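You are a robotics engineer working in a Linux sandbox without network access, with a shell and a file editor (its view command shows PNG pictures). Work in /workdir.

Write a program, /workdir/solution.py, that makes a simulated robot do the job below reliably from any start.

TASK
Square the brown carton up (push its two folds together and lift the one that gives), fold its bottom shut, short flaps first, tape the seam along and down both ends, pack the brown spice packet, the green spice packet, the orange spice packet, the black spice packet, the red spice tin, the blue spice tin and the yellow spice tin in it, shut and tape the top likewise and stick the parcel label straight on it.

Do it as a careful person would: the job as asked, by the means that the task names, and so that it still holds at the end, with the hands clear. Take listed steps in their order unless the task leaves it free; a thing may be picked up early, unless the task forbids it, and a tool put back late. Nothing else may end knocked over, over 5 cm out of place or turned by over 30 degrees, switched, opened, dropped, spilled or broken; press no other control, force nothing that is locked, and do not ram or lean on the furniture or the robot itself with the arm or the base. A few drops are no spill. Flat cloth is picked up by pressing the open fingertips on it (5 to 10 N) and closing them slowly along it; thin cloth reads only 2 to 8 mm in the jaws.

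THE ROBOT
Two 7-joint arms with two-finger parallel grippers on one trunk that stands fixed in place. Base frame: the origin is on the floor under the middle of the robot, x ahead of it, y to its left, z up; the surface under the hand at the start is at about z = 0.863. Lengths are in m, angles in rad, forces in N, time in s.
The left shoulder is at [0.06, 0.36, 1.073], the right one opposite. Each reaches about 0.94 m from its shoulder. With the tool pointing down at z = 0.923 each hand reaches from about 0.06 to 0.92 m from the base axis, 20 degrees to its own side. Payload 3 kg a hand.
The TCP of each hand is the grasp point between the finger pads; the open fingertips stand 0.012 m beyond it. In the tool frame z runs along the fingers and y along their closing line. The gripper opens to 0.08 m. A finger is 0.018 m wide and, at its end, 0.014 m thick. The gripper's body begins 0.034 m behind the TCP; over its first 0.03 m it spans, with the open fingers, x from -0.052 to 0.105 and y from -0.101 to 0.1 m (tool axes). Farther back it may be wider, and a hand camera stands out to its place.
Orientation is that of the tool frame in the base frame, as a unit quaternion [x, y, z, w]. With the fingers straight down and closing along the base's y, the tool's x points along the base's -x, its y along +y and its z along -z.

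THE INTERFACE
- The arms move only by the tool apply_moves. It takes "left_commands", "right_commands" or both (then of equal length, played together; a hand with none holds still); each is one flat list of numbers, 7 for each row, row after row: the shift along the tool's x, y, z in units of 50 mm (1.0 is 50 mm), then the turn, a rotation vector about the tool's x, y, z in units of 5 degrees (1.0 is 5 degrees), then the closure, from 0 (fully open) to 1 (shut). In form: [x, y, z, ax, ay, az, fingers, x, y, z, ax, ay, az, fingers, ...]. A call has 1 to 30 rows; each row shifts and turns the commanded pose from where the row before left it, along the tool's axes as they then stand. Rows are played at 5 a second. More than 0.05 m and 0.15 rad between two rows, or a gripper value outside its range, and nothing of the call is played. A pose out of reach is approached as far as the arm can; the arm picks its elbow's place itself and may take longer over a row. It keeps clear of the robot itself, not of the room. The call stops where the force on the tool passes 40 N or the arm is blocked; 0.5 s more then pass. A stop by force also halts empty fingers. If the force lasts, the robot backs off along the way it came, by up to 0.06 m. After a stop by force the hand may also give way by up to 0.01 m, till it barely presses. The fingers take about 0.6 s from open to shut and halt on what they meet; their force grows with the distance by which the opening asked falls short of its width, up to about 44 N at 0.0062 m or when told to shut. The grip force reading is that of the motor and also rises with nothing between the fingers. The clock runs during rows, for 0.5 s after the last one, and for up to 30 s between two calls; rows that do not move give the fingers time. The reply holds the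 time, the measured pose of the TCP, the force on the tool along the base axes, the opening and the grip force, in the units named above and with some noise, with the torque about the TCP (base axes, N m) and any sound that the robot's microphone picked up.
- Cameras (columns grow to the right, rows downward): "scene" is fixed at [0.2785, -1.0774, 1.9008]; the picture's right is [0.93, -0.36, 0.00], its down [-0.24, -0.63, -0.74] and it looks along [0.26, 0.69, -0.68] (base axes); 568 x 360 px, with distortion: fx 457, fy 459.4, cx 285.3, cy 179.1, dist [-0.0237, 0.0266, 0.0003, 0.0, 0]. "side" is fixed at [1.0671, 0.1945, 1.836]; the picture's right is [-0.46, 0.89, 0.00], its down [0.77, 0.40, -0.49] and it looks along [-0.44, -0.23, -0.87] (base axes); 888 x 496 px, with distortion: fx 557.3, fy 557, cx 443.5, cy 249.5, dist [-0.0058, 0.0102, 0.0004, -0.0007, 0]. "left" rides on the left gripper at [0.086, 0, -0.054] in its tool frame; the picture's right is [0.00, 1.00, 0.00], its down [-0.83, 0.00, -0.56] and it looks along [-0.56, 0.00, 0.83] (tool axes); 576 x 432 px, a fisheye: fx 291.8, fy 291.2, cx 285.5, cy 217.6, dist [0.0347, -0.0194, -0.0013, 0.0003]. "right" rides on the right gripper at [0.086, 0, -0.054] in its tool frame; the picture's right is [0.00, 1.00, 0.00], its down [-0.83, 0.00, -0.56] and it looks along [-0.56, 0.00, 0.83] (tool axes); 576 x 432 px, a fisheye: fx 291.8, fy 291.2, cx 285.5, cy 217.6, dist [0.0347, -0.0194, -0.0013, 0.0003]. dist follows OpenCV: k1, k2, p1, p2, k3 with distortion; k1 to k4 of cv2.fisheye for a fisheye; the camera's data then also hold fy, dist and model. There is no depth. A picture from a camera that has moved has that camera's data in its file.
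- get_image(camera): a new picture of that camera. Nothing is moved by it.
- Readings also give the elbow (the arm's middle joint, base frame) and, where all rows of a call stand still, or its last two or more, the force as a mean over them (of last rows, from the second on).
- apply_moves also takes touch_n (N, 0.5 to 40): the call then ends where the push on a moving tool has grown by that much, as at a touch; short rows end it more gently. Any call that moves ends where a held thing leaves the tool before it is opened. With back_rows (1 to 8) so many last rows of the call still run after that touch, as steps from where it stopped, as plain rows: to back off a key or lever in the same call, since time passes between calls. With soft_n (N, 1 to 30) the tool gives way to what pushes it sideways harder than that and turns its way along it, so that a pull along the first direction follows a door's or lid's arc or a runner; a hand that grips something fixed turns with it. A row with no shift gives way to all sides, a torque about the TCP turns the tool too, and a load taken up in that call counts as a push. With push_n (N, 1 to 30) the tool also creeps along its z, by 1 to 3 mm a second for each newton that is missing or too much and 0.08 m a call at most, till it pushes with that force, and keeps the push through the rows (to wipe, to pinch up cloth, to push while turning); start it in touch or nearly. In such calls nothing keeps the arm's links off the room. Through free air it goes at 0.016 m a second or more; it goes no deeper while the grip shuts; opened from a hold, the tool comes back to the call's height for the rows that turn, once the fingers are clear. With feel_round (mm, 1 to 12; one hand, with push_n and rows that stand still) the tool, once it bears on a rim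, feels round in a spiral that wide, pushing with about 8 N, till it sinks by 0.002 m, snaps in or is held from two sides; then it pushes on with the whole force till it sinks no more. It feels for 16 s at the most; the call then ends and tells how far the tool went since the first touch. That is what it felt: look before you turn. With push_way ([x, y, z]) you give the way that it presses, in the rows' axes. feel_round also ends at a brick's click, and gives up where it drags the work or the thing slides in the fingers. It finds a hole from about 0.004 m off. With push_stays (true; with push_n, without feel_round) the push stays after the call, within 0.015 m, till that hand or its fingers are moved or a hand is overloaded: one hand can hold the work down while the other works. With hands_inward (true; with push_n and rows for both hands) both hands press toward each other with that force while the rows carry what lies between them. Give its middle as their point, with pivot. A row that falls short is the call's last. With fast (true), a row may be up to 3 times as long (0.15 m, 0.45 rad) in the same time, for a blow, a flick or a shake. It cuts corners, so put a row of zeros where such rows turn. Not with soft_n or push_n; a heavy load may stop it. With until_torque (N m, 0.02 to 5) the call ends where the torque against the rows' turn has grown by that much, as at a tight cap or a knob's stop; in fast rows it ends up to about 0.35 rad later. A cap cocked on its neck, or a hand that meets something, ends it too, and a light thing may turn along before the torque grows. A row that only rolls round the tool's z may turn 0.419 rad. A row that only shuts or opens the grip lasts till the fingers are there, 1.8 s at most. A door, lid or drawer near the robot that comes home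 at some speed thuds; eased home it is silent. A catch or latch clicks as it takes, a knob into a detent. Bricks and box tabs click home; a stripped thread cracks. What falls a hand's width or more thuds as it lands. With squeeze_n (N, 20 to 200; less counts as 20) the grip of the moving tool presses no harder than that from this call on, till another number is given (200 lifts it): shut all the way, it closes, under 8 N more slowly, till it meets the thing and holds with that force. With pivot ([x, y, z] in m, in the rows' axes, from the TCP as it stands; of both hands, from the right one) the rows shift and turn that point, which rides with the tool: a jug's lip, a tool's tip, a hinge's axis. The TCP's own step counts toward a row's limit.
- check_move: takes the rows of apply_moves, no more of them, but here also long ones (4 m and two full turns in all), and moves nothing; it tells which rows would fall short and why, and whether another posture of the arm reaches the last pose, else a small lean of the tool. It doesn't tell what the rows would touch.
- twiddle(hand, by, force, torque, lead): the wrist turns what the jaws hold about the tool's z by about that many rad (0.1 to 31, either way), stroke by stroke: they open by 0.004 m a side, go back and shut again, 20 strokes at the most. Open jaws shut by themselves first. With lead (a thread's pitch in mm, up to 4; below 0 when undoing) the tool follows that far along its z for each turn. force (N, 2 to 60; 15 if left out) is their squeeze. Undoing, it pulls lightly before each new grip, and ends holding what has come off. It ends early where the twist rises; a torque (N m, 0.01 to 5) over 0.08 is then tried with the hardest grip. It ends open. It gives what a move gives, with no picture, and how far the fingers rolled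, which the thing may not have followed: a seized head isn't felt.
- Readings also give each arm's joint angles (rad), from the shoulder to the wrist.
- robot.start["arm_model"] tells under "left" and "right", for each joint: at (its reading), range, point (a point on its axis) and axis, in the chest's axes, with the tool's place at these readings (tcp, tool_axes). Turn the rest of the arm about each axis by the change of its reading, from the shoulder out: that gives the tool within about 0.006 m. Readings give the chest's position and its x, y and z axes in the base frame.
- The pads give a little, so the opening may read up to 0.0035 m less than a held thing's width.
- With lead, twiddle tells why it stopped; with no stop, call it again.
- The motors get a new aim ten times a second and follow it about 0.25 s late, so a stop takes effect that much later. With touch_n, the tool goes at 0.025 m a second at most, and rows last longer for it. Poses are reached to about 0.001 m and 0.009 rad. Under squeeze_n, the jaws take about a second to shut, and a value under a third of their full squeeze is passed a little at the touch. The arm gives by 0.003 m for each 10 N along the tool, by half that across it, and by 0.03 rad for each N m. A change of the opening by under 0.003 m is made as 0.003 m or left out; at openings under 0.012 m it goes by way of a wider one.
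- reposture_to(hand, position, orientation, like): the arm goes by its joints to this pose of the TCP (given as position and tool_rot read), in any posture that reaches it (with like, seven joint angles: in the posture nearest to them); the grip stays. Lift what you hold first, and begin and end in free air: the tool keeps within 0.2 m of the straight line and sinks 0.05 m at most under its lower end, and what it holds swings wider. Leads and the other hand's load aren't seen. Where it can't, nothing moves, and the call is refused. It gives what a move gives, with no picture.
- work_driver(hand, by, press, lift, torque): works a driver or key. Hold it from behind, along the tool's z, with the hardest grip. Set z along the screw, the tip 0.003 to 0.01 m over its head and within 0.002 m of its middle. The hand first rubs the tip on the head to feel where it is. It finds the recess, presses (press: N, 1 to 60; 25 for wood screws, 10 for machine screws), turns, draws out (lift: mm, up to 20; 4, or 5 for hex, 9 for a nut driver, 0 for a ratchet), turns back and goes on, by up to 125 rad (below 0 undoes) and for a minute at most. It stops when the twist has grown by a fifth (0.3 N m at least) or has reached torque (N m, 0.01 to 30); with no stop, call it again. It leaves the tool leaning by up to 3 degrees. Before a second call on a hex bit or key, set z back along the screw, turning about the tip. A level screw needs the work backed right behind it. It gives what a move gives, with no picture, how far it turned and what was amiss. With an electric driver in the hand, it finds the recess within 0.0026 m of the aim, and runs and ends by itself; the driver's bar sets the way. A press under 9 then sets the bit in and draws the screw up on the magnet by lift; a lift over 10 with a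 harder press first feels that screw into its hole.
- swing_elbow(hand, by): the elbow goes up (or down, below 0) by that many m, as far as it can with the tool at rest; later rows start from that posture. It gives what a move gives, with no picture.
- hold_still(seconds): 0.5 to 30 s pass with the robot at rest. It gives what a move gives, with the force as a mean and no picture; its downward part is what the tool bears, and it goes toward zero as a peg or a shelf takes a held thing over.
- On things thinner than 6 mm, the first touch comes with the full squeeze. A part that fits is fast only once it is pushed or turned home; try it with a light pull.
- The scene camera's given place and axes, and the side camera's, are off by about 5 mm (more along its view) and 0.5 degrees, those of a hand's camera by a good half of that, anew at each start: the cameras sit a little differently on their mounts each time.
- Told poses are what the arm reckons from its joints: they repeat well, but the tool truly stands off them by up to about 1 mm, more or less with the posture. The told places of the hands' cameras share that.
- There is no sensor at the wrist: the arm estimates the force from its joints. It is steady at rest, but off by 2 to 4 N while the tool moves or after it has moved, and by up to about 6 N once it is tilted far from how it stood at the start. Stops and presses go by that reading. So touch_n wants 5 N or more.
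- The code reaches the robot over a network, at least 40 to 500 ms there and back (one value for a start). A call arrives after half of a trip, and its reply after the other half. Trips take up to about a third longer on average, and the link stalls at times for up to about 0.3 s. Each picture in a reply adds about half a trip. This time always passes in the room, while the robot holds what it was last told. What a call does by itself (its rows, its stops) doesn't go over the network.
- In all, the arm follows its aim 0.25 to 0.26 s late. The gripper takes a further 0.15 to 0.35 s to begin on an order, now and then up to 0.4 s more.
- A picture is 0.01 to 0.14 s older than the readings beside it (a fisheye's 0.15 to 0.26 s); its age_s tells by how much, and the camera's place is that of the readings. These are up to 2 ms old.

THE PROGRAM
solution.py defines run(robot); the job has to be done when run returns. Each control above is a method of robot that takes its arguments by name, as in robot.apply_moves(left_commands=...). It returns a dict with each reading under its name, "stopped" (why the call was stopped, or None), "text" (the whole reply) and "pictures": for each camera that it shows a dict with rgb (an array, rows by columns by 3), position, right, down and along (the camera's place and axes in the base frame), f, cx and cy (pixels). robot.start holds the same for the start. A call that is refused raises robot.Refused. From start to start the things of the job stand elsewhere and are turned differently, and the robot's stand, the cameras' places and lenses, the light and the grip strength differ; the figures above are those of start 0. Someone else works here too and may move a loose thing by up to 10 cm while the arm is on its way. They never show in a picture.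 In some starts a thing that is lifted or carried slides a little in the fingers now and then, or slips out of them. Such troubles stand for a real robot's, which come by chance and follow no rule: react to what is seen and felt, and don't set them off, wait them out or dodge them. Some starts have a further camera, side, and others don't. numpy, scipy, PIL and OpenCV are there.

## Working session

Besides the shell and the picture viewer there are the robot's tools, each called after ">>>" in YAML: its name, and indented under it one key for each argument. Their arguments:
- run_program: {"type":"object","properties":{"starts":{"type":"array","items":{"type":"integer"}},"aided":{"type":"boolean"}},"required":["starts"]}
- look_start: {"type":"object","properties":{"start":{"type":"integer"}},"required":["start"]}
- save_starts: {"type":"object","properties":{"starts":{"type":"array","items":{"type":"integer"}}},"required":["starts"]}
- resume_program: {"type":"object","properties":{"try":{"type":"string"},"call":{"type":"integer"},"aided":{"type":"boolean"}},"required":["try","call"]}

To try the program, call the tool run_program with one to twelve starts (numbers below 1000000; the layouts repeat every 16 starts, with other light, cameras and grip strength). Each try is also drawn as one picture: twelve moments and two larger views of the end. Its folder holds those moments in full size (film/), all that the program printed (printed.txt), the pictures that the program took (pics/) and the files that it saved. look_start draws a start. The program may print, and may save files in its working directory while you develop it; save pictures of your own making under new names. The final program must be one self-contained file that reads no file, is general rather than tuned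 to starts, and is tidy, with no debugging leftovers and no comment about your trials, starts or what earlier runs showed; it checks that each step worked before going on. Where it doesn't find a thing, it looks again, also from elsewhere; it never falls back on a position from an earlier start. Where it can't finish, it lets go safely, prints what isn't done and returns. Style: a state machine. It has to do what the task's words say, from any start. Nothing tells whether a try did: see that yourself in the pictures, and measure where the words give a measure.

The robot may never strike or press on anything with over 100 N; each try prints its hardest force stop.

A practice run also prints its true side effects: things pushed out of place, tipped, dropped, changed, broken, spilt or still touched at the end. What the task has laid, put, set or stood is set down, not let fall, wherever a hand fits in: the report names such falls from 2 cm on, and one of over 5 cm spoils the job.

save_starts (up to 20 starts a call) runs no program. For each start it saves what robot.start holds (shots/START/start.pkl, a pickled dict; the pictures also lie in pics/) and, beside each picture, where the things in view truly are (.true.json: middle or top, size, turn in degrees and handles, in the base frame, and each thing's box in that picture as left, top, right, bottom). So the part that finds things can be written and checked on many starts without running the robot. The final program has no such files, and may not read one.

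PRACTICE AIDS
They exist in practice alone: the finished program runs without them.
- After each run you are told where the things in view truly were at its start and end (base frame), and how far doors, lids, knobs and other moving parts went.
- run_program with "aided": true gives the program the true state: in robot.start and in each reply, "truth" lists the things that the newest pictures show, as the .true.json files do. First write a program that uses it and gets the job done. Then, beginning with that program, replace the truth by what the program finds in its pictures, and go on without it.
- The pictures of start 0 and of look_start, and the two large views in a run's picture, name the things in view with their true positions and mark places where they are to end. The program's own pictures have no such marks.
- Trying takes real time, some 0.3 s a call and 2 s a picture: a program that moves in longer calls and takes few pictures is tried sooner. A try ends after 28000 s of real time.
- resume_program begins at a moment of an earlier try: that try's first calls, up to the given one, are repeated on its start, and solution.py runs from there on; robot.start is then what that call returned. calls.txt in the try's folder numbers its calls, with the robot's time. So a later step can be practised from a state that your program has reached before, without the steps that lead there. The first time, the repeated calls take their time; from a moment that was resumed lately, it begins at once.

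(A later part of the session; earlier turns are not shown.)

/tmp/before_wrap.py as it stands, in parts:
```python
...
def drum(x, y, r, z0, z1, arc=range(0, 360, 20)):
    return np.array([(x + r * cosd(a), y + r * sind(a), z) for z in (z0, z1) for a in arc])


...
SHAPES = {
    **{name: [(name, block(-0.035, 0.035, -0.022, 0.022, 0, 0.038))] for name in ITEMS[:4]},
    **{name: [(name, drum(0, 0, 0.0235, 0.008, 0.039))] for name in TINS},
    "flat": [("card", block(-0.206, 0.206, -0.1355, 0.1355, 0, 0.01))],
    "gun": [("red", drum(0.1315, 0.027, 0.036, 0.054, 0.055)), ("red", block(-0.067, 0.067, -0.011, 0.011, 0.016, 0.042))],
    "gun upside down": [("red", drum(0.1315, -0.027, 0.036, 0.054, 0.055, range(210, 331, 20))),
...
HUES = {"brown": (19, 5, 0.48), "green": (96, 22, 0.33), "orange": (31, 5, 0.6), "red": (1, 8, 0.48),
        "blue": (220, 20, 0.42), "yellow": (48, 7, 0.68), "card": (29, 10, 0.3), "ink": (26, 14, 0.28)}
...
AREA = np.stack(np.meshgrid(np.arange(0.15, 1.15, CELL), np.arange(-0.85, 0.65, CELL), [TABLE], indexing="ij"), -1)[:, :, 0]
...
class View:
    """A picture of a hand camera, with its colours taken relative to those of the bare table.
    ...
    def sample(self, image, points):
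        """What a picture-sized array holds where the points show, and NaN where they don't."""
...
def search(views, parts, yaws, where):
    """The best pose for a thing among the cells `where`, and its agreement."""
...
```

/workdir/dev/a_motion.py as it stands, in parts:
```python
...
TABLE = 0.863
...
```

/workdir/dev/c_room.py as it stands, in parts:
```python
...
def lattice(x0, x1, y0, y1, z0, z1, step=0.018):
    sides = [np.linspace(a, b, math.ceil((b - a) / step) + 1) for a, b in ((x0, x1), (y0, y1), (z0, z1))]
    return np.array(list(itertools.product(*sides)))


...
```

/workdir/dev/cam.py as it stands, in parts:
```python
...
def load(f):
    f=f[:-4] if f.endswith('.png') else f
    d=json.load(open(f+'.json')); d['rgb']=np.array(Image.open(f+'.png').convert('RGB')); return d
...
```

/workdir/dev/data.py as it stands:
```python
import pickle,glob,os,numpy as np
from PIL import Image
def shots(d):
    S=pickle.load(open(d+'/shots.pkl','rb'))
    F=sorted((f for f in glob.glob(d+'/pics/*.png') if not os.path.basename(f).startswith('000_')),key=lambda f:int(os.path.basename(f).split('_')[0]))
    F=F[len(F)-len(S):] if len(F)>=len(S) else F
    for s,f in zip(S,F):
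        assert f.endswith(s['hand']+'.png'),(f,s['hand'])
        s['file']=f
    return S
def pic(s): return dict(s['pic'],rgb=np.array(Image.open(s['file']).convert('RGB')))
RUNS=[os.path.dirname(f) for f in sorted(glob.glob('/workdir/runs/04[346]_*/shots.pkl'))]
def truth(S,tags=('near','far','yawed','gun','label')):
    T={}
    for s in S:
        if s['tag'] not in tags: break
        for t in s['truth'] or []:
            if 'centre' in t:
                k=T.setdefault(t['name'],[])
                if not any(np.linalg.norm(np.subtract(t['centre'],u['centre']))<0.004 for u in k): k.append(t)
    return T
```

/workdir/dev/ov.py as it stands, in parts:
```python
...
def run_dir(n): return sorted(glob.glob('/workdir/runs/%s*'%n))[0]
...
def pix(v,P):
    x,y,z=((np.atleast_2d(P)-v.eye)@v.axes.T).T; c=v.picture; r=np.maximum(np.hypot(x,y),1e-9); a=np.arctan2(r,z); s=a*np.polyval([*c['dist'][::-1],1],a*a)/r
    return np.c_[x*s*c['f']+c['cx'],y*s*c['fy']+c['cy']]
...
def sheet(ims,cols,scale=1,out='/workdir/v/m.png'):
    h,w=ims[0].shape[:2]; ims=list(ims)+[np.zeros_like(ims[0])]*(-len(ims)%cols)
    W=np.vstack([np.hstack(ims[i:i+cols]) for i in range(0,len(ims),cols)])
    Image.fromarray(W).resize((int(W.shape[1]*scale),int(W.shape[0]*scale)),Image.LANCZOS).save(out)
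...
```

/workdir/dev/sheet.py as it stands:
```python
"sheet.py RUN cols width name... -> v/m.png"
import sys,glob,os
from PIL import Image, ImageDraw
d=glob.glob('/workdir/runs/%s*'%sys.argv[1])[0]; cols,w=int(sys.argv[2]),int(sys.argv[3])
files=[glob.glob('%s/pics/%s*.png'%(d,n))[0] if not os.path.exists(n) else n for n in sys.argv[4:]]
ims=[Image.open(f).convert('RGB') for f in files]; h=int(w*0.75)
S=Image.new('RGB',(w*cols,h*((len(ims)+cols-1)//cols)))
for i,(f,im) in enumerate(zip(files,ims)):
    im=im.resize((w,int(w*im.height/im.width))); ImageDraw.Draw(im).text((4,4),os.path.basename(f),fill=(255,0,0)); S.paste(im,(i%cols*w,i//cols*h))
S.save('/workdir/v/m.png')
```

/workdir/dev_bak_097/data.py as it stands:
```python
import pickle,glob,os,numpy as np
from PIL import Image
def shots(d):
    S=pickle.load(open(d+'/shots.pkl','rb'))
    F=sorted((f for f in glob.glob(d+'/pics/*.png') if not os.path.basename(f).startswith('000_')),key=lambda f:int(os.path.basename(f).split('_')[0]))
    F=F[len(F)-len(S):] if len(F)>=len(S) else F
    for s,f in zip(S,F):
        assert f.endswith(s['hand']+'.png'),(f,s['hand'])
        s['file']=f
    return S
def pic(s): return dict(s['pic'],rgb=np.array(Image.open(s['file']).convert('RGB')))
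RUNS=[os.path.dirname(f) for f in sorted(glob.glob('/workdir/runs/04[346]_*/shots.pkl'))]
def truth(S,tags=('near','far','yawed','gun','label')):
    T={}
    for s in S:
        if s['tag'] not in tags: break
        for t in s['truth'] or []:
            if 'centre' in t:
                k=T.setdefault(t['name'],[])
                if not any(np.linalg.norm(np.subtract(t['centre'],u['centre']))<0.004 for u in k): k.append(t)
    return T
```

View /workdir/v/m87.png

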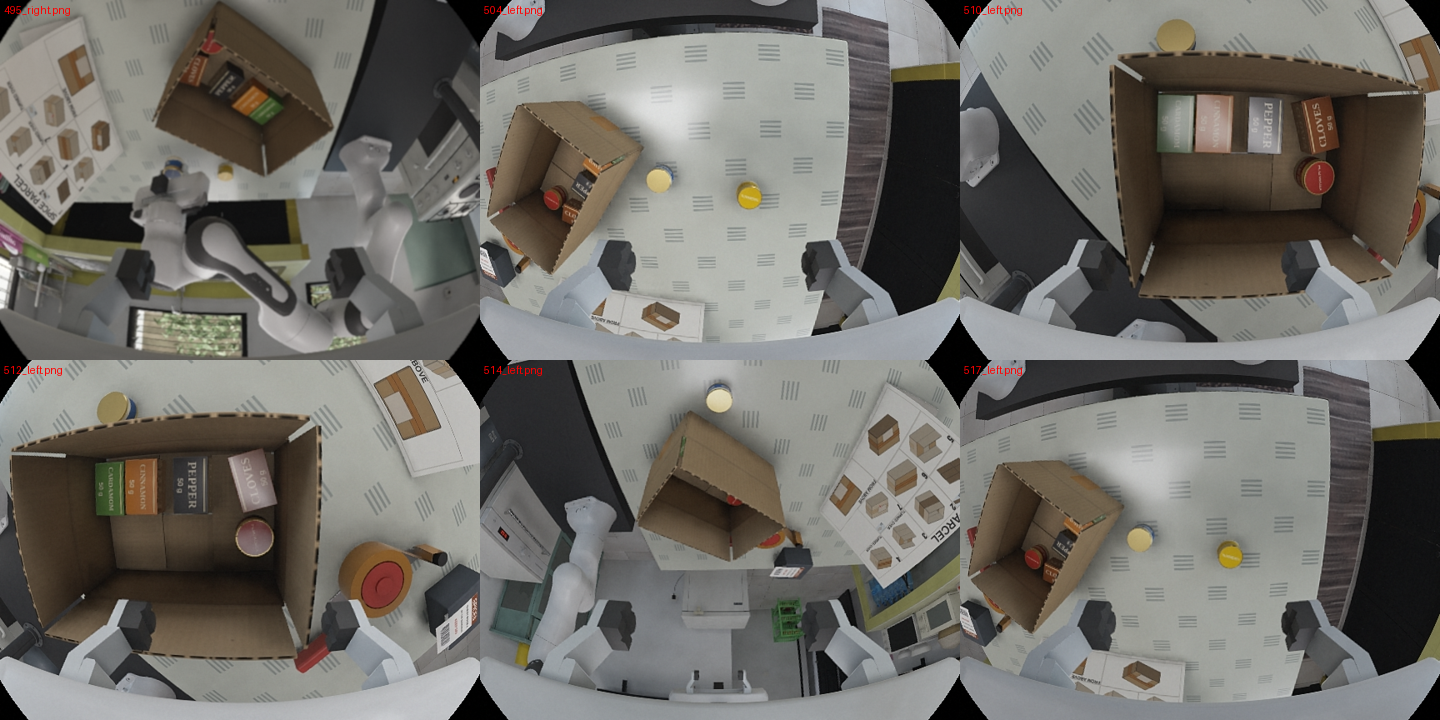

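View /workdir/v/m88.png

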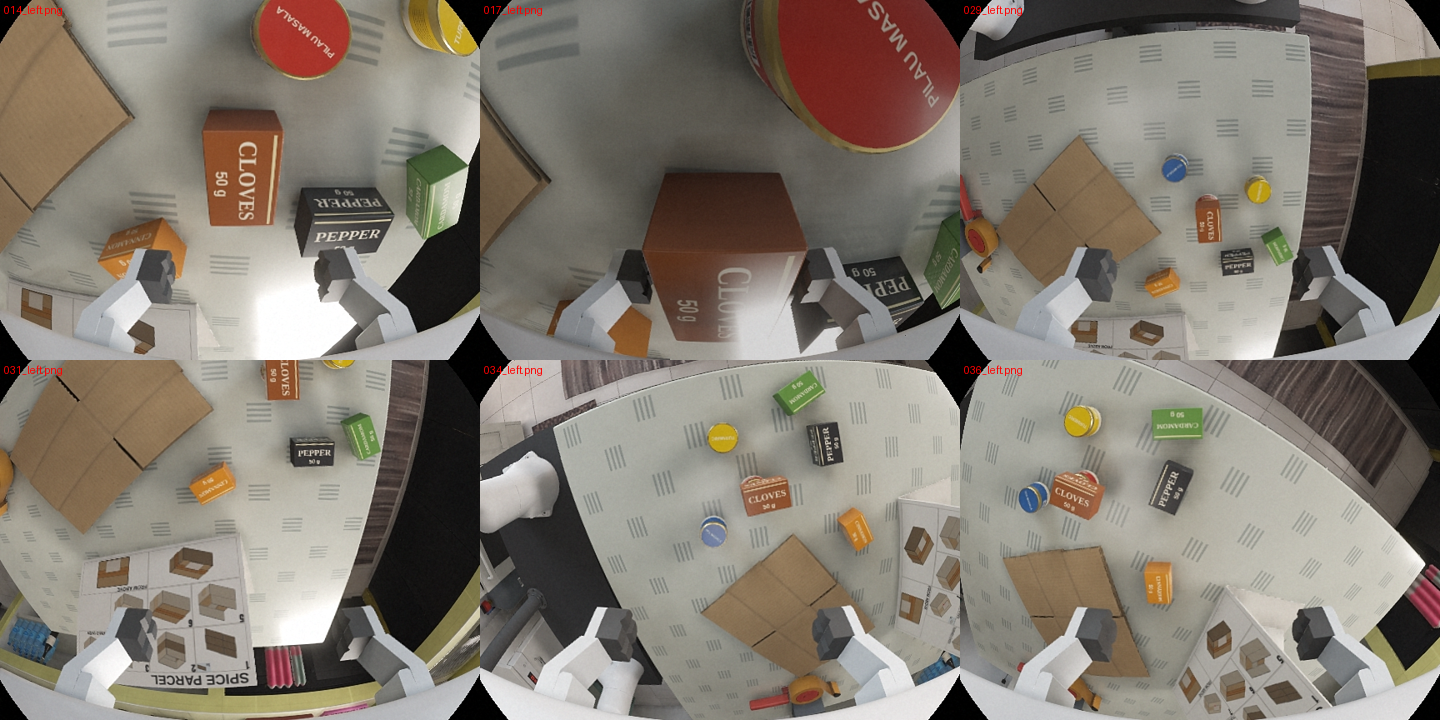

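```bash
cd /workdir; cat dev/lib.py dev/ov.py dev/ed.py dev/res.py dev/mk.sh; cat dev/z_dev.py; cat runs/107_start87/pics/504_left.json; sed -n 495,530p runs/107_start87/calls.txt | cut -c1-150
```

```text
import glob,sys
sys.path.insert(0,'/workdir/dev')
exec(''.join(open(f).read() for f in sorted(glob.glob('/workdir/dev/[a-y]_*.py'))))
"""helpers: views from a run's shots, overlays"""
exec(open('/workdir/dev/lib.py').read())
import data,pickle,os
from PIL import Image
def run_dir(n): return sorted(glob.glob('/workdir/runs/%s*'%n))[0]
def mounts_of(d): return pickle.load(open((d if os.path.exists(d+'/states.pkl') else run_dir('054'))+'/states.pkl','rb'))[-1]['job']['mounts']
def views_of(run,ns):
    d=run_dir(run); M=mounts_of(d); S={s['n']:s for s in data.shots(d)}
    return [View(data.pic(S[n]),S[n]['hand'],S[n]['opening'],M[S[n]['hand']]) for n in ns]
def pix(v,P):
    x,y,z=((np.atleast_2d(P)-v.eye)@v.axes.T).T; c=v.picture; r=np.maximum(np.hypot(x,y),1e-9); a=np.arctan2(r,z); s=a*np.polyval([*c['dist'][::-1],1],a*a)/r
    return np.c_[x*s*c['f']+c['cx'],y*s*c['fy']+c['cy']]
def draw(v,parts=(),pose=None,like=None,pts=None):
    im=np.ascontiguousarray(v.picture['rgb'] if like is None else np.uint8(np.dstack([v.likeness(like)*255]*3)))
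    im=im.copy()
    for col,c in parts:
        P=placed(c,pose); ahead=P.mean(0)-v.eye; pl=tool(ahead,v.axes[0])[:,:2]; R=P-v.eye; f=R@pl/(R@ahead)[:,None]
        H=P[cv2.convexHull(np.float32(f),returnPoints=False)[:,0]]
        for a,b in zip(H,np.roll(H,-1,0)):
            for u in pix(v,np.linspace(a,b,25)): cv2.circle(im,(int(round(u[0])),int(round(u[1]))),0,(255,0,255),-1)
    if pts is not None:
        for u in pix(v,pts): cv2.circle(im,(int(round(u[0])),int(round(u[1]))),1,(0,255,255),-1)
    return im[::-1,::-1]
def sheet(ims,cols,scale=1,out='/workdir/v/m.png'):
    h,w=ims[0].shape[:2]; ims=list(ims)+[np.zeros_like(ims[0])]*(-len(ims)%cols)
    W=np.vstack([np.hstack(ims[i:i+cols]) for i in range(0,len(ims),cols)])
    Image.fromarray(W).resize((int(W.shape[1]*scale),int(W.shape[0]*scale)),Image.LANCZOS).save(out)
def wall(run,n=None,pose=(0.5375,0.018,170),h=0.187,k=-1,hand='left'):
    d=run_dir(run); n=n or [s['n'] for s in data.shots(d) if s['hand']==hand][-1]
    v,=views_of(run,[n]); b=Box(pose,h); v.hidden[:]=False
    P=b.at(k*0.1235,0,0)+np.arange(-0.1,0.1,0.0005)[None,:,None]*b.s+np.arange(0.02,-0.12,-0.0005)[:,None,None]*Z
    im=np.dstack([np.nan_to_num(v.sample(np.float32(v.picture['rgb'][...,c]),P)) for c in range(3)]).astype(np.uint8).copy()
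    for u in np.arange(0,0.11,0.02): cv2.line(im,(0,int((u+0.02)/0.0005)),(30,int((u+0.02)/0.0005)),(0,0,0)); cv2.putText(im,'%d'%round(u*1000),(32,int((u+0.02)/0.0005)+4),0,0.4,(0,0,0))
    return im
def sub(path,old,new):
    s=open(path).read(); assert s.count(old)==1,(s.count(old),old); open(path,'w').write(s.replace(old,new))
def between(path,a,b,new):
    s=open(path).read(); assert s.count(a)==1,(s.count(a),a); i=s.index(a); j=s.index(b,i) if b else len(s); open(path,'w').write(s[:i]+new+s[j:])
J='/workdir/dev/d_job.py'; C='/workdir/dev/c_room.py'; A='/workdir/dev/a_motion.py'; B='/workdir/dev/b_sight.py'; ZD='/workdir/dev/z_dev.py'
#!/usr/bin/env python3
"""res.py RUN CALL [state]: prints a line SAVED=... for the state that began at that call"""
import sys,pickle,base64,glob,os
d=glob.glob('/workdir/runs/%s*'%sys.argv[1])[0]
S=[s for s in pickle.load(open(d+'/states.pkl','rb')) if s['n']==int(sys.argv[2])][-1]
if len(sys.argv)>3: S['state']=sys.argv[3]
S['off']=int(os.environ.get('OFF',0)); S['n']+=S['off']
print('import base64\nSAVED=pickle.loads(base64.b64decode(%r))'%base64.b64encode(pickle.dumps(S)).decode())
#!/bin/bash
# build dev solution: parts + harness + experiment from stdin
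cd /workdir; cat dev/[a-y]_*.py dev/z_dev.py - > solution.py; python3 -m py_compile solution.py

# ---------------- dev harness ----------------
import pickle, json, time, os
STD=('t:','stops so far','left_','right_','chest','left joints allow','right joints allow')
def f3(v,n=3): return '('+','.join('%.*f'%(n,x) for x in v)+')'
LOGF=open('log.txt','w'); JF=open('readings.txt','w')
def log(*a,**k): print(*a,file=LOGF,flush=True)
class Log:
    def __init__(s,robot):
        s._r=robot; s.start=robot.start; s.Refused=robot.Refused; s.n=0; s.truth={}; s.take(robot.start); s.quiet=False; s.abort=True; s.shots=[]; s.tag=''; s.op={}
    def take(s,r):
        s.now=r.get('truth',[]) or []
        for t in s.now: s.truth[t['name']]=t
    def brief(s):
        o=[]
        for t in s.now:
            n=t['name'].replace('brown carton','').strip()
            if 'now' in t: o.append('%s=%.1f'%(''.join(w[0] for w in n.split()),t['now']))
            elif n=='': o.append('C%s y%.0f t%.0f'%(f3(t['centre']),t['yaw'],t['tilt']))
        return ' '.join(sorted(o))
    def __getattr__(s,name):
        fn=getattr(s._r,name)
        def call(**kw):
            s.n+=1
            try: r=fn(**kw)
            except s._r.Refused as e:
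                log('#%d %s REFUSED %s'%(s.n,name,e)); raise
            if 'truth' in r: s.take(r)
            extra=[l for l in r['text'].split('\n') if not l.startswith(STD) and l!='taken' and l!=r.get('stopped')]
            if name=='get_image':
                s.shots.append(dict(tag=s.tag,opening=s.op.get(kw['camera']),hand=kw['camera'],pic={k:v for k,v in r['pictures'][kw['camera']].items() if k!='rgb'},truth=r.get('truth'),n=s.n)); pickle.dump(s.shots,open('shots.pkl','wb'))
                if not s.quiet: log('#%d img %s %s'%(s.n,kw['camera'],s.brief()))
                return r
            hs=[h for h in HANDS if h+'_commands' in kw or kw.get('hand')==h] or list(HANDS)
            o='#%d %s t%.0f'%(s.n,'' if name=='apply_moves' else name,r.get('t',0))
            if 'left_position' in r:
                s.op={h:r[h+'_opening'] for h in HANDS}; s.J={h:r[h+'_joint angles'] for h in HANDS}
                print(json.dumps(dict(n=s.n,tag=s.tag,**{k:np.asarray(v).tolist() for k,v in r.items() if k.startswith(('left_','right_'))})),file=JF,flush=True)
                for h in hs: o+=' %s%s F%s o%.4f'%(h[0].upper(),f3(r[h+'_position'],4),f3(r[h+'_ft_force'],1),r[h+'_opening'])
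            if name=='reposture_to': o+=' J'+f3(s.J[kw['hand']],2)
            if not s.quiet or r.get('stopped'): log(o,s.brief(),'STOP:'+str(r['stopped'])[:110] if r.get('stopped') else '',' | '.join(extra)[:400],flush=True)
            if s.abort and r.get('stopped') and 'touch_n' not in kw:
                s._r.get_image(camera='scene'); raise RuntimeError('stop')
            return r
        return call

def joints(A): log('   J',A.last['left_joint angles'],A.last['right_joint angles'])
def dump(r):
    for t in r.now:
        if 'spice' not in t['name']: log('  ',{k:v for k,v in t.items() if k not in('box','moves','shut_open','size','handles','axis')})
STATES='survey clear slide square stand place fold tape flip pack label smooth tidy'.split()
class Halt(Exception): pass
_refine=refine
def dev(robot,saved=None,until=None,hook=None):
    r=Log(robot); r.abort=False
    if saved: r.n=saved['n']; r.start=r.hold_still(seconds=0.5); r.start['arm_model']={h:dict(range=[[-2.86,2.86],[-1.73,1.73],[-2.86,2.86],[0.1,3.04],[-2.86,2.86],[-0.58,3.12],[-3.65,2.08]]) for h in HANDS}
    j=Job(r); dumps=[]; state='survey'
    if saved:
        j.room.at,j.room.corner=saved['at'],saved.get('corner') or (saved['edges'][0]+0.01,saved['edges'][1]-0.03,2); j.room.form={**{k:k for k in SHAPES},**saved.get('form',{})}; j.__dict__.update(saved['job']); state=saved['state']; j.packed=set(j.packed)
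        j.box=Box(*saved['box']) if saved['box'] else None
        if not saved.get('off'): j.arms.aim,j.arms.told_opening=saved['aim'],saved['told']
    def wrapstate(name,fn):
        def call():
            r.tag=name; log('== %s (%s, try %d) @%d'%(name,j.side,j.attempt,r.n))
            dumps.append(pickle.loads(pickle.dumps(dict(n=r.n,state=name,at=j.room.at,form=j.room.form,corner=j.room.corner,box=j.box and (j.box.pose,j.box.height),aim=j.arms.aim,told=j.arms.told_opening,job={k:v for k,v in j.__dict__.items() if k not in('robot','arms','room','box','views') and not callable(v) and k!='put_back'}))))
            pickle.dump(dumps,open('states.pkl','wb'))
            if until and (name==until or name+j.side==until): raise Halt
            try: return fn()
            except (Trouble,robot.Refused) as e: log('!! %s: %s'%(name,e)); r.get_image(camera='scene'); raise
        return call
    for name in STATES:
        if hasattr(j,name): setattr(j,name,wrapstate(name,getattr(j,name)))
    fd=j.find
    def find(views,names,*a):
        m=fd(views,names,*a); log('.. found',*['%s%s'%(j.room.form[n],f3(j.room.at[n])) for n in names if n not in m and (n in j.lifted or len(names)==1)],'missing' if m else '',*m); return m
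    j.find=find
    fc=j.find_carton
    def find_carton(shapes,near,*a):
        pose,key=fc(shapes,near,*a); T={t['name']:t for t in r.now}; o=''
        if 'brown carton' in T:
            c=T['brown carton']; C=np.array(c['centre']); w=T.get('brown carton back wall'); e=turn(Z,c['yaw'])@X
            if 'flat' in j.room.at: C=C+0.0855*e
            elif c["tilt"]>60: C=C+0.0872*np.cross(e,Z)*np.sign(np.cross(e,Z)[:2]@(pose[:2]-C[:2]))
            o='err(%.0f,%.0f,%.1f)'%(*((pose[:2]-C[:2])*1e3),wrap(pose[2]-c['yaw'],0,180))
        log('-- carton %s key %s %s'%(f3(pose),key,o)); return pose,key
    j.find_carton=find_carton
    cf=j.confirm
    def confirm(hand,name,*within):
        old=j.room.at[name].copy()
        def refine(*a):
            p,s=_refine(*a); log('.. %s moved %s score %.2f'%(name,f3((p-old)*[1e3,1e3,1],0),s)); return p,s
        globals()['refine']=refine
        try: return cf(hand,name,*within)
        finally: globals()['refine']=_refine
    j.confirm=confirm
    tb=j.track_box
    def track_box():
        old=j.box
        def refine(*a):
            p,s=_refine(*a); c=[t for t in r.now if t['name']=='brown carton']; e=''
            if c: e=f3((p[:2]-c[0]['centre'][:2]-0.0872*turn(Z,c[0]['yaw'])[:2,:2]@[0,-1])*1e3,0)
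            log('.. box shift %.0f score %.2f err %s'%((p-old.pose)[:2]@old.d[:2]*1e3,s,e)); return p,s
        globals()['refine']=refine
        try: return tb()
        finally: globals()['refine']=_refine
    j.track_box=track_box
    ts=Box.tape_seen
    def tape_seen(b,*v):
        g=ts(b,*v); log('-- tape',' '.join('%d'%(100*x) for x in g)); return g
    Box.tape_seen=tape_seen
    if hook: hook(j,r)
    j.state=state
    try: j.run()
    except (Halt,SystemExit): pass
    log('== end @%d'%r.n)
    return j,r
{"position": [0.4008, 0.2401, 1.3301], "right": [0.0044, 1.0, 0.0005], "down": [0.9557, -0.0044, 0.294], "along": [0.2941, -0.0009, -0.9558], "f": 291.8, "cx": 285.5, "cy": 217.6, "fy": 291.2, "dist": [0.0347, -0.0194, -0.0013, 0.0003], "model": "fisheye", "age_s": 0.181}495 1029.6 s apply_moves
496 1029.7 s get_image
497 1029.9 s get_image
498 1033.7 s apply_moves
499 1033.8 s get_image
500 1036.3 s apply_moves
501 1036.5 s get_image
502 1041.5 s apply_moves
503 1041.6 s get_image
504 1045.6 s apply_moves
505 1045.7 s get_image
506 1051.2 s apply_moves
507 1051.3 s get_image
508 1051.6 s get_image
509 1056.4 s apply_moves
510 1056.5 s get_image
511 1056.7 s get_image
512 1061.6 s apply_moves
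513 1063.7 s apply_moves
514 1064.5 s apply_moves
515 1065.3 s apply_moves
516 1067.8 s apply_moves
517 1067.9 s get_image
518 1068.1 s get_image
519 1070.6 s apply_moves
520 1070.7 s get_image
521 1071.0 s get_image
522 1077.0 s apply_moves
523 1077.2 s get_image
524 1079.3 s apply_moves
525 1079.4 s get_image
526 1084.5 s apply_moves
527 1084.6 s get_image
528 1084.8 s get_image
529 1088.6 s apply_moves
530 1088.8 s get_image
```

```bash
cd /workdir; cat dev/a_motion.py
```

```text
"""Squares a flat carton up, shuts and tapes its bottom, packs the spices, shuts and tapes its top and labels it.

The job is a state machine (class Job). Each state does one step, checks it and names the next:

    survey -> clear <-> slide
              clear -> square -> stand -> place -> fold -> tape -> flip     (the bottom)
              place <-> pack                                                (once for each item)
              place -> fold -> tape -> label -> smooth -> tidy -> done      (the top)

When a state meets trouble, the hands set down what they hold and draw clear; the state then looks anew and begins again.
Things are found by fitting their shapes to the pictures of the two hand cameras. Lengths are in m, angles in degrees.
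"""
import collections
import contextlib
import functools
import itertools
import math
import numpy as np
import cv2
from scipy.optimize import least_squares, minimize
from scipy.spatial.transform import Rotation

X, Y, Z = np.eye(3)
HANDS = ("left", "right")
SIDE = {"left": 1, "right": -1}
SHOULDER = {"left": np.array([0.06, 0.36, 1.073]), "right": np.array([0.06, -0.36, 1.073])}
TABLE = 0.863


# ---------------------------------------------------------------- motion


def sind(a):
    return math.sin(math.radians(a))


def cosd(a):
    return math.cos(math.radians(a))


def unit(v):
    v = np.asarray(v, float)
    return v / np.linalg.norm(v)


def turn(axis, deg):
    return Rotation.from_rotvec(unit(axis) * math.radians(deg)).as_matrix()


def tool(along, camera):
    """Tool axes with the fingers pointing along `along` and the camera on the side `camera`."""
    z = unit(along)
    x = unit(np.asarray(camera, float) - z * np.dot(camera, z))
    return np.column_stack([x, np.cross(z, x), z])


def down(yaw=0.0, pitch=0.0):
    """Tool axes with the fingers pointing down, leaned away from the camera's side by `pitch`."""
    return turn(Z, yaw) @ turn(Y, -pitch) @ tool(-Z, -X)


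def wrap(deg, middle=0.0, period=360.0):
    return (deg - middle + period / 2) % period - period / 2 + middle


def heading(v):
    return math.degrees(math.atan2(v[1], v[0]))


def easy_yaw(hand, p):
    """The yaw at which the last joint stands in the middle of its range."""
    return heading(p - SHOULDER[hand]) + (-45 if hand == "left" else 45)


def split(hand, p, R):
    """A pose as seven numbers that can be blended without passing the wrist's limit: place, tilt and yaw."""
    axis = np.cross(-Z, R[:, 2])
    tilt = axis / max(np.linalg.norm(axis), 1e-9) * math.acos(np.clip(-R[2, 2], -1, 1))
    camera = Rotation.from_rotvec(-tilt).apply(R[:, 0])
    return np.array([*p, *tilt, wrap(heading(-camera), easy_yaw(hand, p))])


def join(v):
    return np.array(v[:3]), Rotation.from_rotvec(v[3:6]).as_matrix() @ down(v[6])


def duration(a, b, speed, spin):
    """Seconds from one pose to another. Near the table the hand sinks slowly enough to stop in time."""
    sinking = (a[0][2] - b[0][2]) / 0.08 if b[0][2] < TABLE + 0.25 else 0
    return max(np.linalg.norm(b[0] - a[0]) / speed, Rotation.from_matrix(a[1].T @ b[1]).magnitude() / spin, sinking)


class Trouble(Exception):
    """A step did not go as planned."""


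class Slipped(Trouble):
    """The jaws have lost what they held."""


class Arms:
    """Plays paths on one or both hands and keeps track of what they were last told.

    A path is a list of steps (position, axes, opening); what is None or left out stays as it is."""

    def __init__(self, robot):
        self.robot, self.last = robot, robot.start
        self.told_opening = {h: min(self.opening(h), 0.08) for h in HANDS}
        self.aim = {h: self.pose(h) for h in HANDS}
        self.heard, self.loaded = "", ()

    def pose(self, hand):
        return np.array(self.last[hand + "_position"], float), Rotation.from_quat(self.last[hand + "_tool_rot"]).as_matrix()

    def force(self, hand):
        return np.array(self.last[hand + "_ft_force"], float)

    def opening(self, hand):
        return self.last[hand + "_opening"]

    def filled(self, hand, path):
        steps = [(*self.aim[hand], self.told_opening[hand])]
        for step in path:
            steps.append(tuple(old if new is None else new for old, new in itertools.zip_longest(steps[-1], step)))
        return [(np.asarray(p, float), R, opening) for p, R, opening in steps]

    def move(self, speed=0.15, spin=0.65, **options):
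        """Plays the paths given as left= and right=. Tells whether a touch that was asked for ended them."""
        paths = {h: self.filled(h, options.pop(h)) for h in HANDS if h in options}
        rows = {h: [] for h in paths}
        for legs in zip(*(zip(path, path[1:]) for path in paths.values())):
            n = max(1, math.ceil(5 * max(duration(a, b, speed, spin) for a, b in legs) - 1e-6))
            for h, ((p, R, _), (q, Q, opening)) in zip(paths, legs):
                step = Rotation.from_matrix(R.T @ Q).as_rotvec() / n
                for _ in range(n):
                    rows[h].append([*(R.T @ (q - p) / n / 0.05), *np.degrees(step) / 5, np.clip(1 - opening / 0.08, 0, 1)])
                    R = R @ Rotation.from_rotvec(step).as_matrix()
        for i in range(0, len(rows[next(iter(rows))]), 30):
            self.last = self.robot.apply_moves(**{h + "_commands": np.ravel(rows[h][i:i + 30]).tolist() for h in rows}, **options)
            self.heard += " ".join(line for line in self.last["text"].splitlines() if "heard" in line)
            if self.last["stopped"]:
                break
        stopped = self.last["stopped"]
        short = "push_n" not in options and any(np.linalg.norm(self.pose(h)[0] - path[-1][0]) > 0.02 for h, path in paths.items())
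        for h, path in paths.items():
            self.aim[h] = self.pose(h) if stopped or short or "push_n" in options else path[-1][:2]
            self.told_opening[h] = path[-1][2]
        if stopped and "as much as was asked" in stopped:
            return True
        if stopped and "left the tool" in stopped:
            self.loaded = tuple(h for h in self.loaded if f"({h} hand)" not in stopped)
            raise Slipped("the held thing has slipped out")
        if stopped or short:
            raise Trouble(stopped or "a pose was out of reach")
        return False

    def wait(self, seconds):
        self.last = self.robot.hold_still(seconds=seconds)

    def sweep(self, poses, keys, speed=0.15, spin=0.65, **options):
        """Moves through `keys`; `poses` turns the numbers of a key, or any blend of two, into a step for each hand."""
        keys = np.array(keys, float).reshape(len(keys), -1)
        steps = [poses(*keys[0])]
        for a, b in zip(keys, keys[1:]):
            fine = [poses(*key) for key in np.linspace(a, b, 9)]
            seconds = 8 * max(duration(u[h], v[h], speed, spin) for u, v in zip(fine, fine[1:]) for h in u)
            steps += [poses(*key) for key in np.linspace(a, b, max(1, math.ceil(seconds * 5.05)) + 1)[1:]]
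        return self.move(speed, spin, **{h: [step[h] for step in steps] for h in steps[0]}, **options)

    def travel(self, speed=0.22, spin=0.72, **paths):
        """Like move, for free air: turns each hand the way round that its wrist allows, and lets it settle."""
        keys = np.hstack([[[*split(h, p, R), opening] for p, R, opening in self.filled(h, [*path, (), ()])] for h, path in paths.items()])
        self.sweep(lambda *v: {h: (*join(v[8 * i:8 * i + 7]), v[8 * i + 7]) for i, h in enumerate(paths)}, keys, speed, spin)

    def press_down(self, hand, newtons):
        """Keeps up that push until the hand is next moved. The arm gives, so its aim then lies below where it stands."""
        self.move(**{hand: [()] * 10}, push_n=newtons, push_way=(self.aim[hand][1].T @ -Z).tolist(), push_stays=True)
        p, R = self.pose(hand)
        self.aim[hand] = p - 0.00092 * newtons * Z, R

    def raise_elbow(self, hand):
        """An elbow that has sagged gets in the other arm's way, winds the shoulder up and makes the wrist's housing dip."""
        p, R = self.pose(hand)
        sideways = unit(np.cross(p - 0.21 * R[:, 2] - SHOULDER[hand], Z))
        if abs((self.last[hand + "_elbow"] - SHOULDER[hand]) @ sideways) > 0.03:
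            self.last = self.robot.swing_elbow(hand=hand, by=0.15)

    def reposture(self, hand, p, R):
        """Goes to that pose by the joints, into the usual posture with the elbow on top."""
        swing, roll = SIDE[hand] * np.radians([-heading(p - 0.21 * R[:, 2] - SHOULDER[hand]), split(hand, p, R)[6] - easy_yaw(hand, p)])
        like = [swing, -0.3, 0, 2, 0, 1.3, roll - 0.785]
        with contextlib.suppress(self.robot.Refused):
            self.last = self.robot.reposture_to(hand=hand, position=p.tolist(), orientation=Rotation.from_matrix(R).as_quat().tolist(),
                                                like=np.round(like, 3).tolist())
            self.aim[hand] = self.pose(hand)

    def unwind(self, hand):
        """High over the table: sets the elbow back on top where the joints of the upper arm have wound up."""
        if abs(self.last[hand + "_joint angles"][2]) > 0.4 and self.aim[hand][0][2] > TABLE + 0.27:
            self.reposture(hand, *self.aim[hand])

    def at_joint_end(self, hand):
        return abs(np.transpose(self.robot.start["arm_model"][hand]["range"]) - self.last[hand + "_joint angles"]).min() < 0.06

    def trim(self, *hands):
        """In free air: takes out whatever lies between where the hands were told to be and where they are."""
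        goals = {h: [self.aim[h]] * 2 for h in hands}
        self.aim.update({h: self.pose(h) for h in hands})
        self.move(**goals)

    def shut(self, *hands, newtons=200):
        self.move(**{h: [(None, None, 0.0)] * 5 for h in hands}, squeeze_n=newtons)

    def check_grip(self, hand, least):
        if self.opening(hand) < least:
            self.loaded = ()
            raise Slipped("there is nothing in the fingers")

    def lower(self):
        """Lowers the load until it stands on something."""
        depth = min(self.aim[h][0][2] for h in self.loaded) - TABLE - 0.02
        self.move(**{h: [(self.aim[h][0] - depth * Z,)] for h in self.loaded}, touch_n=6)
        self.loaded = ()
```

```bash
cd /workdir; cat > dev/fv.py <<'E'
"""views from a final run's pics (no mounts)"""
exec(open('/workdir/dev/ov.py').read())
import json
def fviews(run,names,opening=0.08):
    d=run_dir(run); out=[]
    for n in names:
        f=sorted(glob.glob('%s/pics/%s*.png'%(d,n)))[0]; p=json.load(open(f[:-4]+'.json')); p['rgb']=np.array(Image.open(f).convert('RGB'))
        p['position']=np.array(p['position']); out.append(View(p,'left' if 'left' in f else 'right',opening,np.zeros(6)))
    return out
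def crops(views,p,half=40,scale=4):
    ims=[]
    for v in views:
        u=pix(v,np.array(p))[0].astype(int); im=cv2.copyMakeBorder(v.picture['rgb'],300,300,300,300,0)[max(u[1]+300-half,0):u[1]+300+half,max(u[0]+300-half,0):u[0]+300+half]
        ims.append(cv2.resize(im,(2*half*scale,)*2,interpolation=cv2.INTER_CUBIC) if im.size else np.zeros((2*half*scale,)*2+(3,),np.uint8))
    return ims
E
cat > /tmp/t.py <<'E'
exec(open('/workdir/dev/fv.py').read())
V=fviews('107_start87',['517_left','520_left','522_left','524_left'])
P=np.array([0.484,0.274,TABLE+0.039])
for v in V:
    pts=(P+lattice(-.012,.012,-.012,.012,0,0,.006))[None]
    print([np.round(np.nanmedian(v.sample(c,pts)),2) for c in (v.hue,v.saturation,v.value)])
pose,s=search(V,SHAPES['yellow'],[0],AREA[...,1]>0.1); print(pose,s)
Y_=np.array([*pose[:2],TABLE+0.039])
for v in V:
    pts=(Y_+lattice(-.012,.012,-.012,.012,0,0,.006))[None]
    print([np.round(np.nanmedian(v.sample(c,pts)),2) for c in (v.hue,v.saturation,v.value)])
sheet(crops(V,P-0.02*Z,32)+crops(V,Y_-0.02*Z,32),4)
E
python3 /tmp/t.py; ls runs | tr '\n' ' ' | cut -c1-3000
```

```text
[np.float32(202.01), np.float32(0.01), np.float32(0.89)]
[np.float32(nan), np.float32(nan), np.float32(nan)]
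[np.float32(247.48), np.float32(0.01), np.float32(1.0)]
[np.float32(108.08), np.float32(0.0), np.float32(0.99)]
[ 0.56700529  0.30086821 23.0953627 ] 0.4677984118461609
[np.float32(47.76), np.float32(0.83), np.float32(1.09)]
[np.float32(47.79), np.float32(0.79), np.float32(1.11)]
[np.float32(43.28), np.float32(0.42), np.float32(1.13)]
[np.float32(46.88), np.float32(0.67), np.float32(1.12)]
002_start13 003_start13 004_start12 005_start12 006_start12 007_start12 008_start12 009_start12 010_start12 011_start12 012_start12 013_start12 014_start12 015_start12 016_start12 017_start12 018_start12 019_start12 020_start12 021_start12 022_start12 023_start12 024_start12 025_start12 026_start12 027_start12 028_start12 029_start12 030_start12 031_start12 032_start12 033_start12 034_start12 035_start12 036_start12 037_start12 038_start12 039_start12 040_start12 041_start12 043_start16 044_start17 044_start18 044_start19 044_start20 044_start21 044_start22 044_start23 044_start24 045_start18 045_start19 045_start21 045_start24 046_start37 046_start39 046_start41 046_start42 046_start43 046_start44 046_start45 046_start46 046_start47 047_start18 048_start18 049_start18 050_start18 051_start18 052_start18 053_start18 054_start18 055_start18 056_start18 057_start18 058_start18 059_start18 060_start18 061_start18 062_start18 063_start18 064_start18 065_start18 066_start18 067_start18 068_start18 069_start18 070_start16 070_start19 070_start20 070_start21 070_start23 070_start24 070_start27 070_start30 071_start23 072_start16 072_start17 072_start19 072_start21 072_start22 072_start24 072_start27 072_start30 073_start17 074_start17 075_start22 076_start24 077_start27 078_start27 079_start27 080_start27 081_start27 082_start24 083_start30 084_start18 084_start20 085_start23 085_start24 085_start25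 085_start26 085_start27 085_start28 085_start29 085_start31 086_start27 087_start27 088_start29 089_start29 090_start16 090_start17 090_start19 090_start25 090_start27 090_start29 090_start30 090_start37 091_start16 092_start16 093_start19 094_start48 094_start49 094_start50 094_start51 094_start52 094_start53 094_start54 094_start55 095_start56 095_start57 095_start58 095_start59 095_start60 095_start61 095_start62 095_start63 096_start58 097_start64 097_start65 097_start66 097_start67 097_start68 097_start69 097_start70 097_start71 098_start70 099_start70 100_start66 101_start66 102_start66 103_start66 104_start72 104_start73 104_start74 104_start75 104_start76 104_start77 104_start78 104_start79 105_start73 106_start73 107_start80 107_start81 107_start82 107_start83 107_start84 107_start85 107_start86 107_start87 107_start88 107_start89 107_start90 107_start91 /tmp/t.py:6: RuntimeWarning: All-NaN slice encountered
  print([np.round(np.nanmedian(v.sample(c,pts)),2) for c in (v.hue,v.saturation,v.value)])
```

View /workdir/v/m.png

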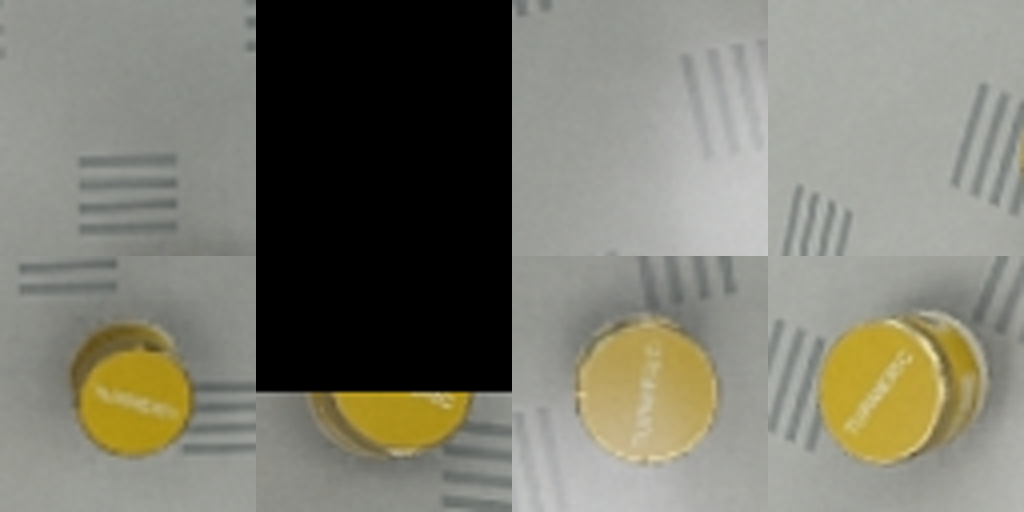

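```bash
cd /workdir; cat > /tmp/t.py <<'E'
exec(open('/workdir/dev/fv.py').read())
HUES['brass']=(45,9,0.3)
for names in (['517_left','520_left','522_left','524_left'],['682_left','684_left','686_left','688_left']):
    V=fviews('107_start87',names)
    w=(AREA[...,1]>0.08)&(AREA[...,1]<0.5)&(AREA[...,0]<0.8)&(np.linalg.norm(AREA[...,:2]-[0.567,0.3],axis=-1)>0.05)
    pose,s=search(V,[('brass',drum(0,0,0.024,0.038,0.039))],[0],w); print(pose,s)
    P=np.array([*pose[:2],TABLE+0.039])
    for v in V:
        pts=(P+lattice(-.012,.012,-.012,.012,0,0,.006))[None]
        print([round(float(np.nanmedian(v.sample(c,pts))),2) for c in (v.hue,v.saturation,v.value)])
    ims=globals().get('ims',[])+crops(V,P-0.02*Z,32)
sheet(ims,4)
E
python3 /tmp/t.py 2>&1 | grep -v Warn
```

```text
  print([round(float(np.nanmedian(v.sample(c,pts))),2) for c in (v.hue,v.saturation,v.value)])
[0.53203996 0.12825121 3.2119431 ] 0.526418924331665
[43.32, 0.35, 1.14]
[nan, nan, nan]
[43.71, 0.28, 1.29]
[39.06, 0.44, 0.89]
[ 0.48453864  0.27394354 21.83054316] 0.5924460291862488
[41.58, 0.4, 0.84]
[nan, nan, nan]
[44.26, 0.32, 1.24]
[41.8, 0.4, 0.85]
```

View /workdir/v/m.png

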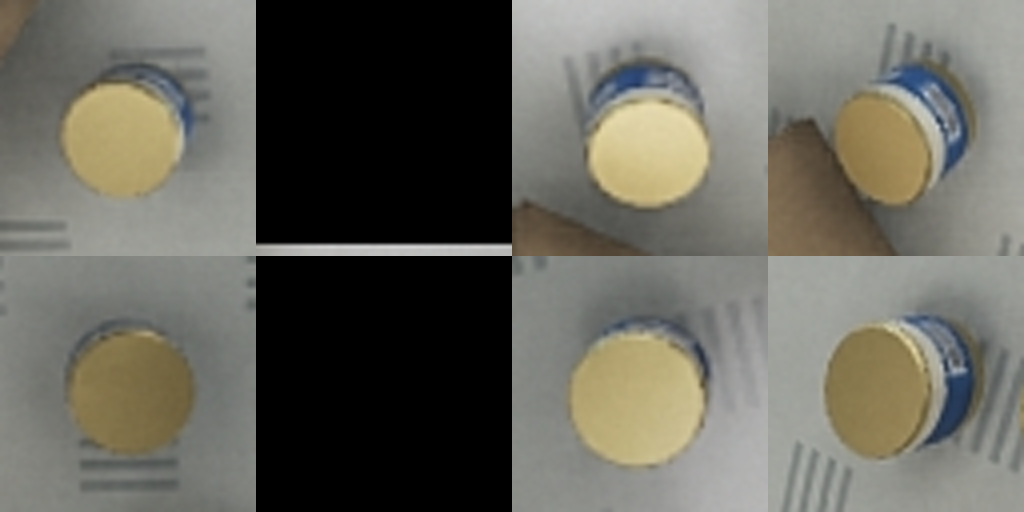

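```bash
cd /workdir; for d in runs/107_* runs/104_*; do echo $d $(grep -c . $d/printed.txt) $(grep -c slipped $d/printed.txt); done; python3 dev/sheet.py 107_start82 3 480 runs/107_start82/pics/$(ls runs/107_start82/pics | grep left.png | sed -n 2p) runs/107_start83/pics/$(ls runs/107_start83/pics | grep left.png | sed -n 2p) runs/107_start80/pics/$(ls runs/107_start80/pics | grep left.png | sed -n 2p) runs/107_start89/pics/$(ls runs/107_start89/pics | grep left.png | sed -n 2p) runs/107_start90/pics/$(ls runs/107_start90/pics | grep left.png | sed -n 2p) runs/107_start91/pics/$(ls runs/107_start91/pics | grep left.png | sed -n 2p)
```

```text
runs/107_start80 0 0
runs/107_start81 3 3
runs/107_start82 0 0
runs/107_start83 0 0
runs/107_start84 4 4
runs/107_start85 0 0
runs/107_start86 0 0
runs/107_start87 12 6
runs/107_start88 9 1
runs/107_start89 0 0
runs/107_start90 0 0
runs/107_start91 0 0
runs/104_start72 2 2
runs/104_start73 1 0
runs/104_start74 2 2
runs/104_start75 1 0
runs/104_start76 4 4
runs/104_start77 0 0
runs/104_start78 1 1
runs/104_start79 1 0
```

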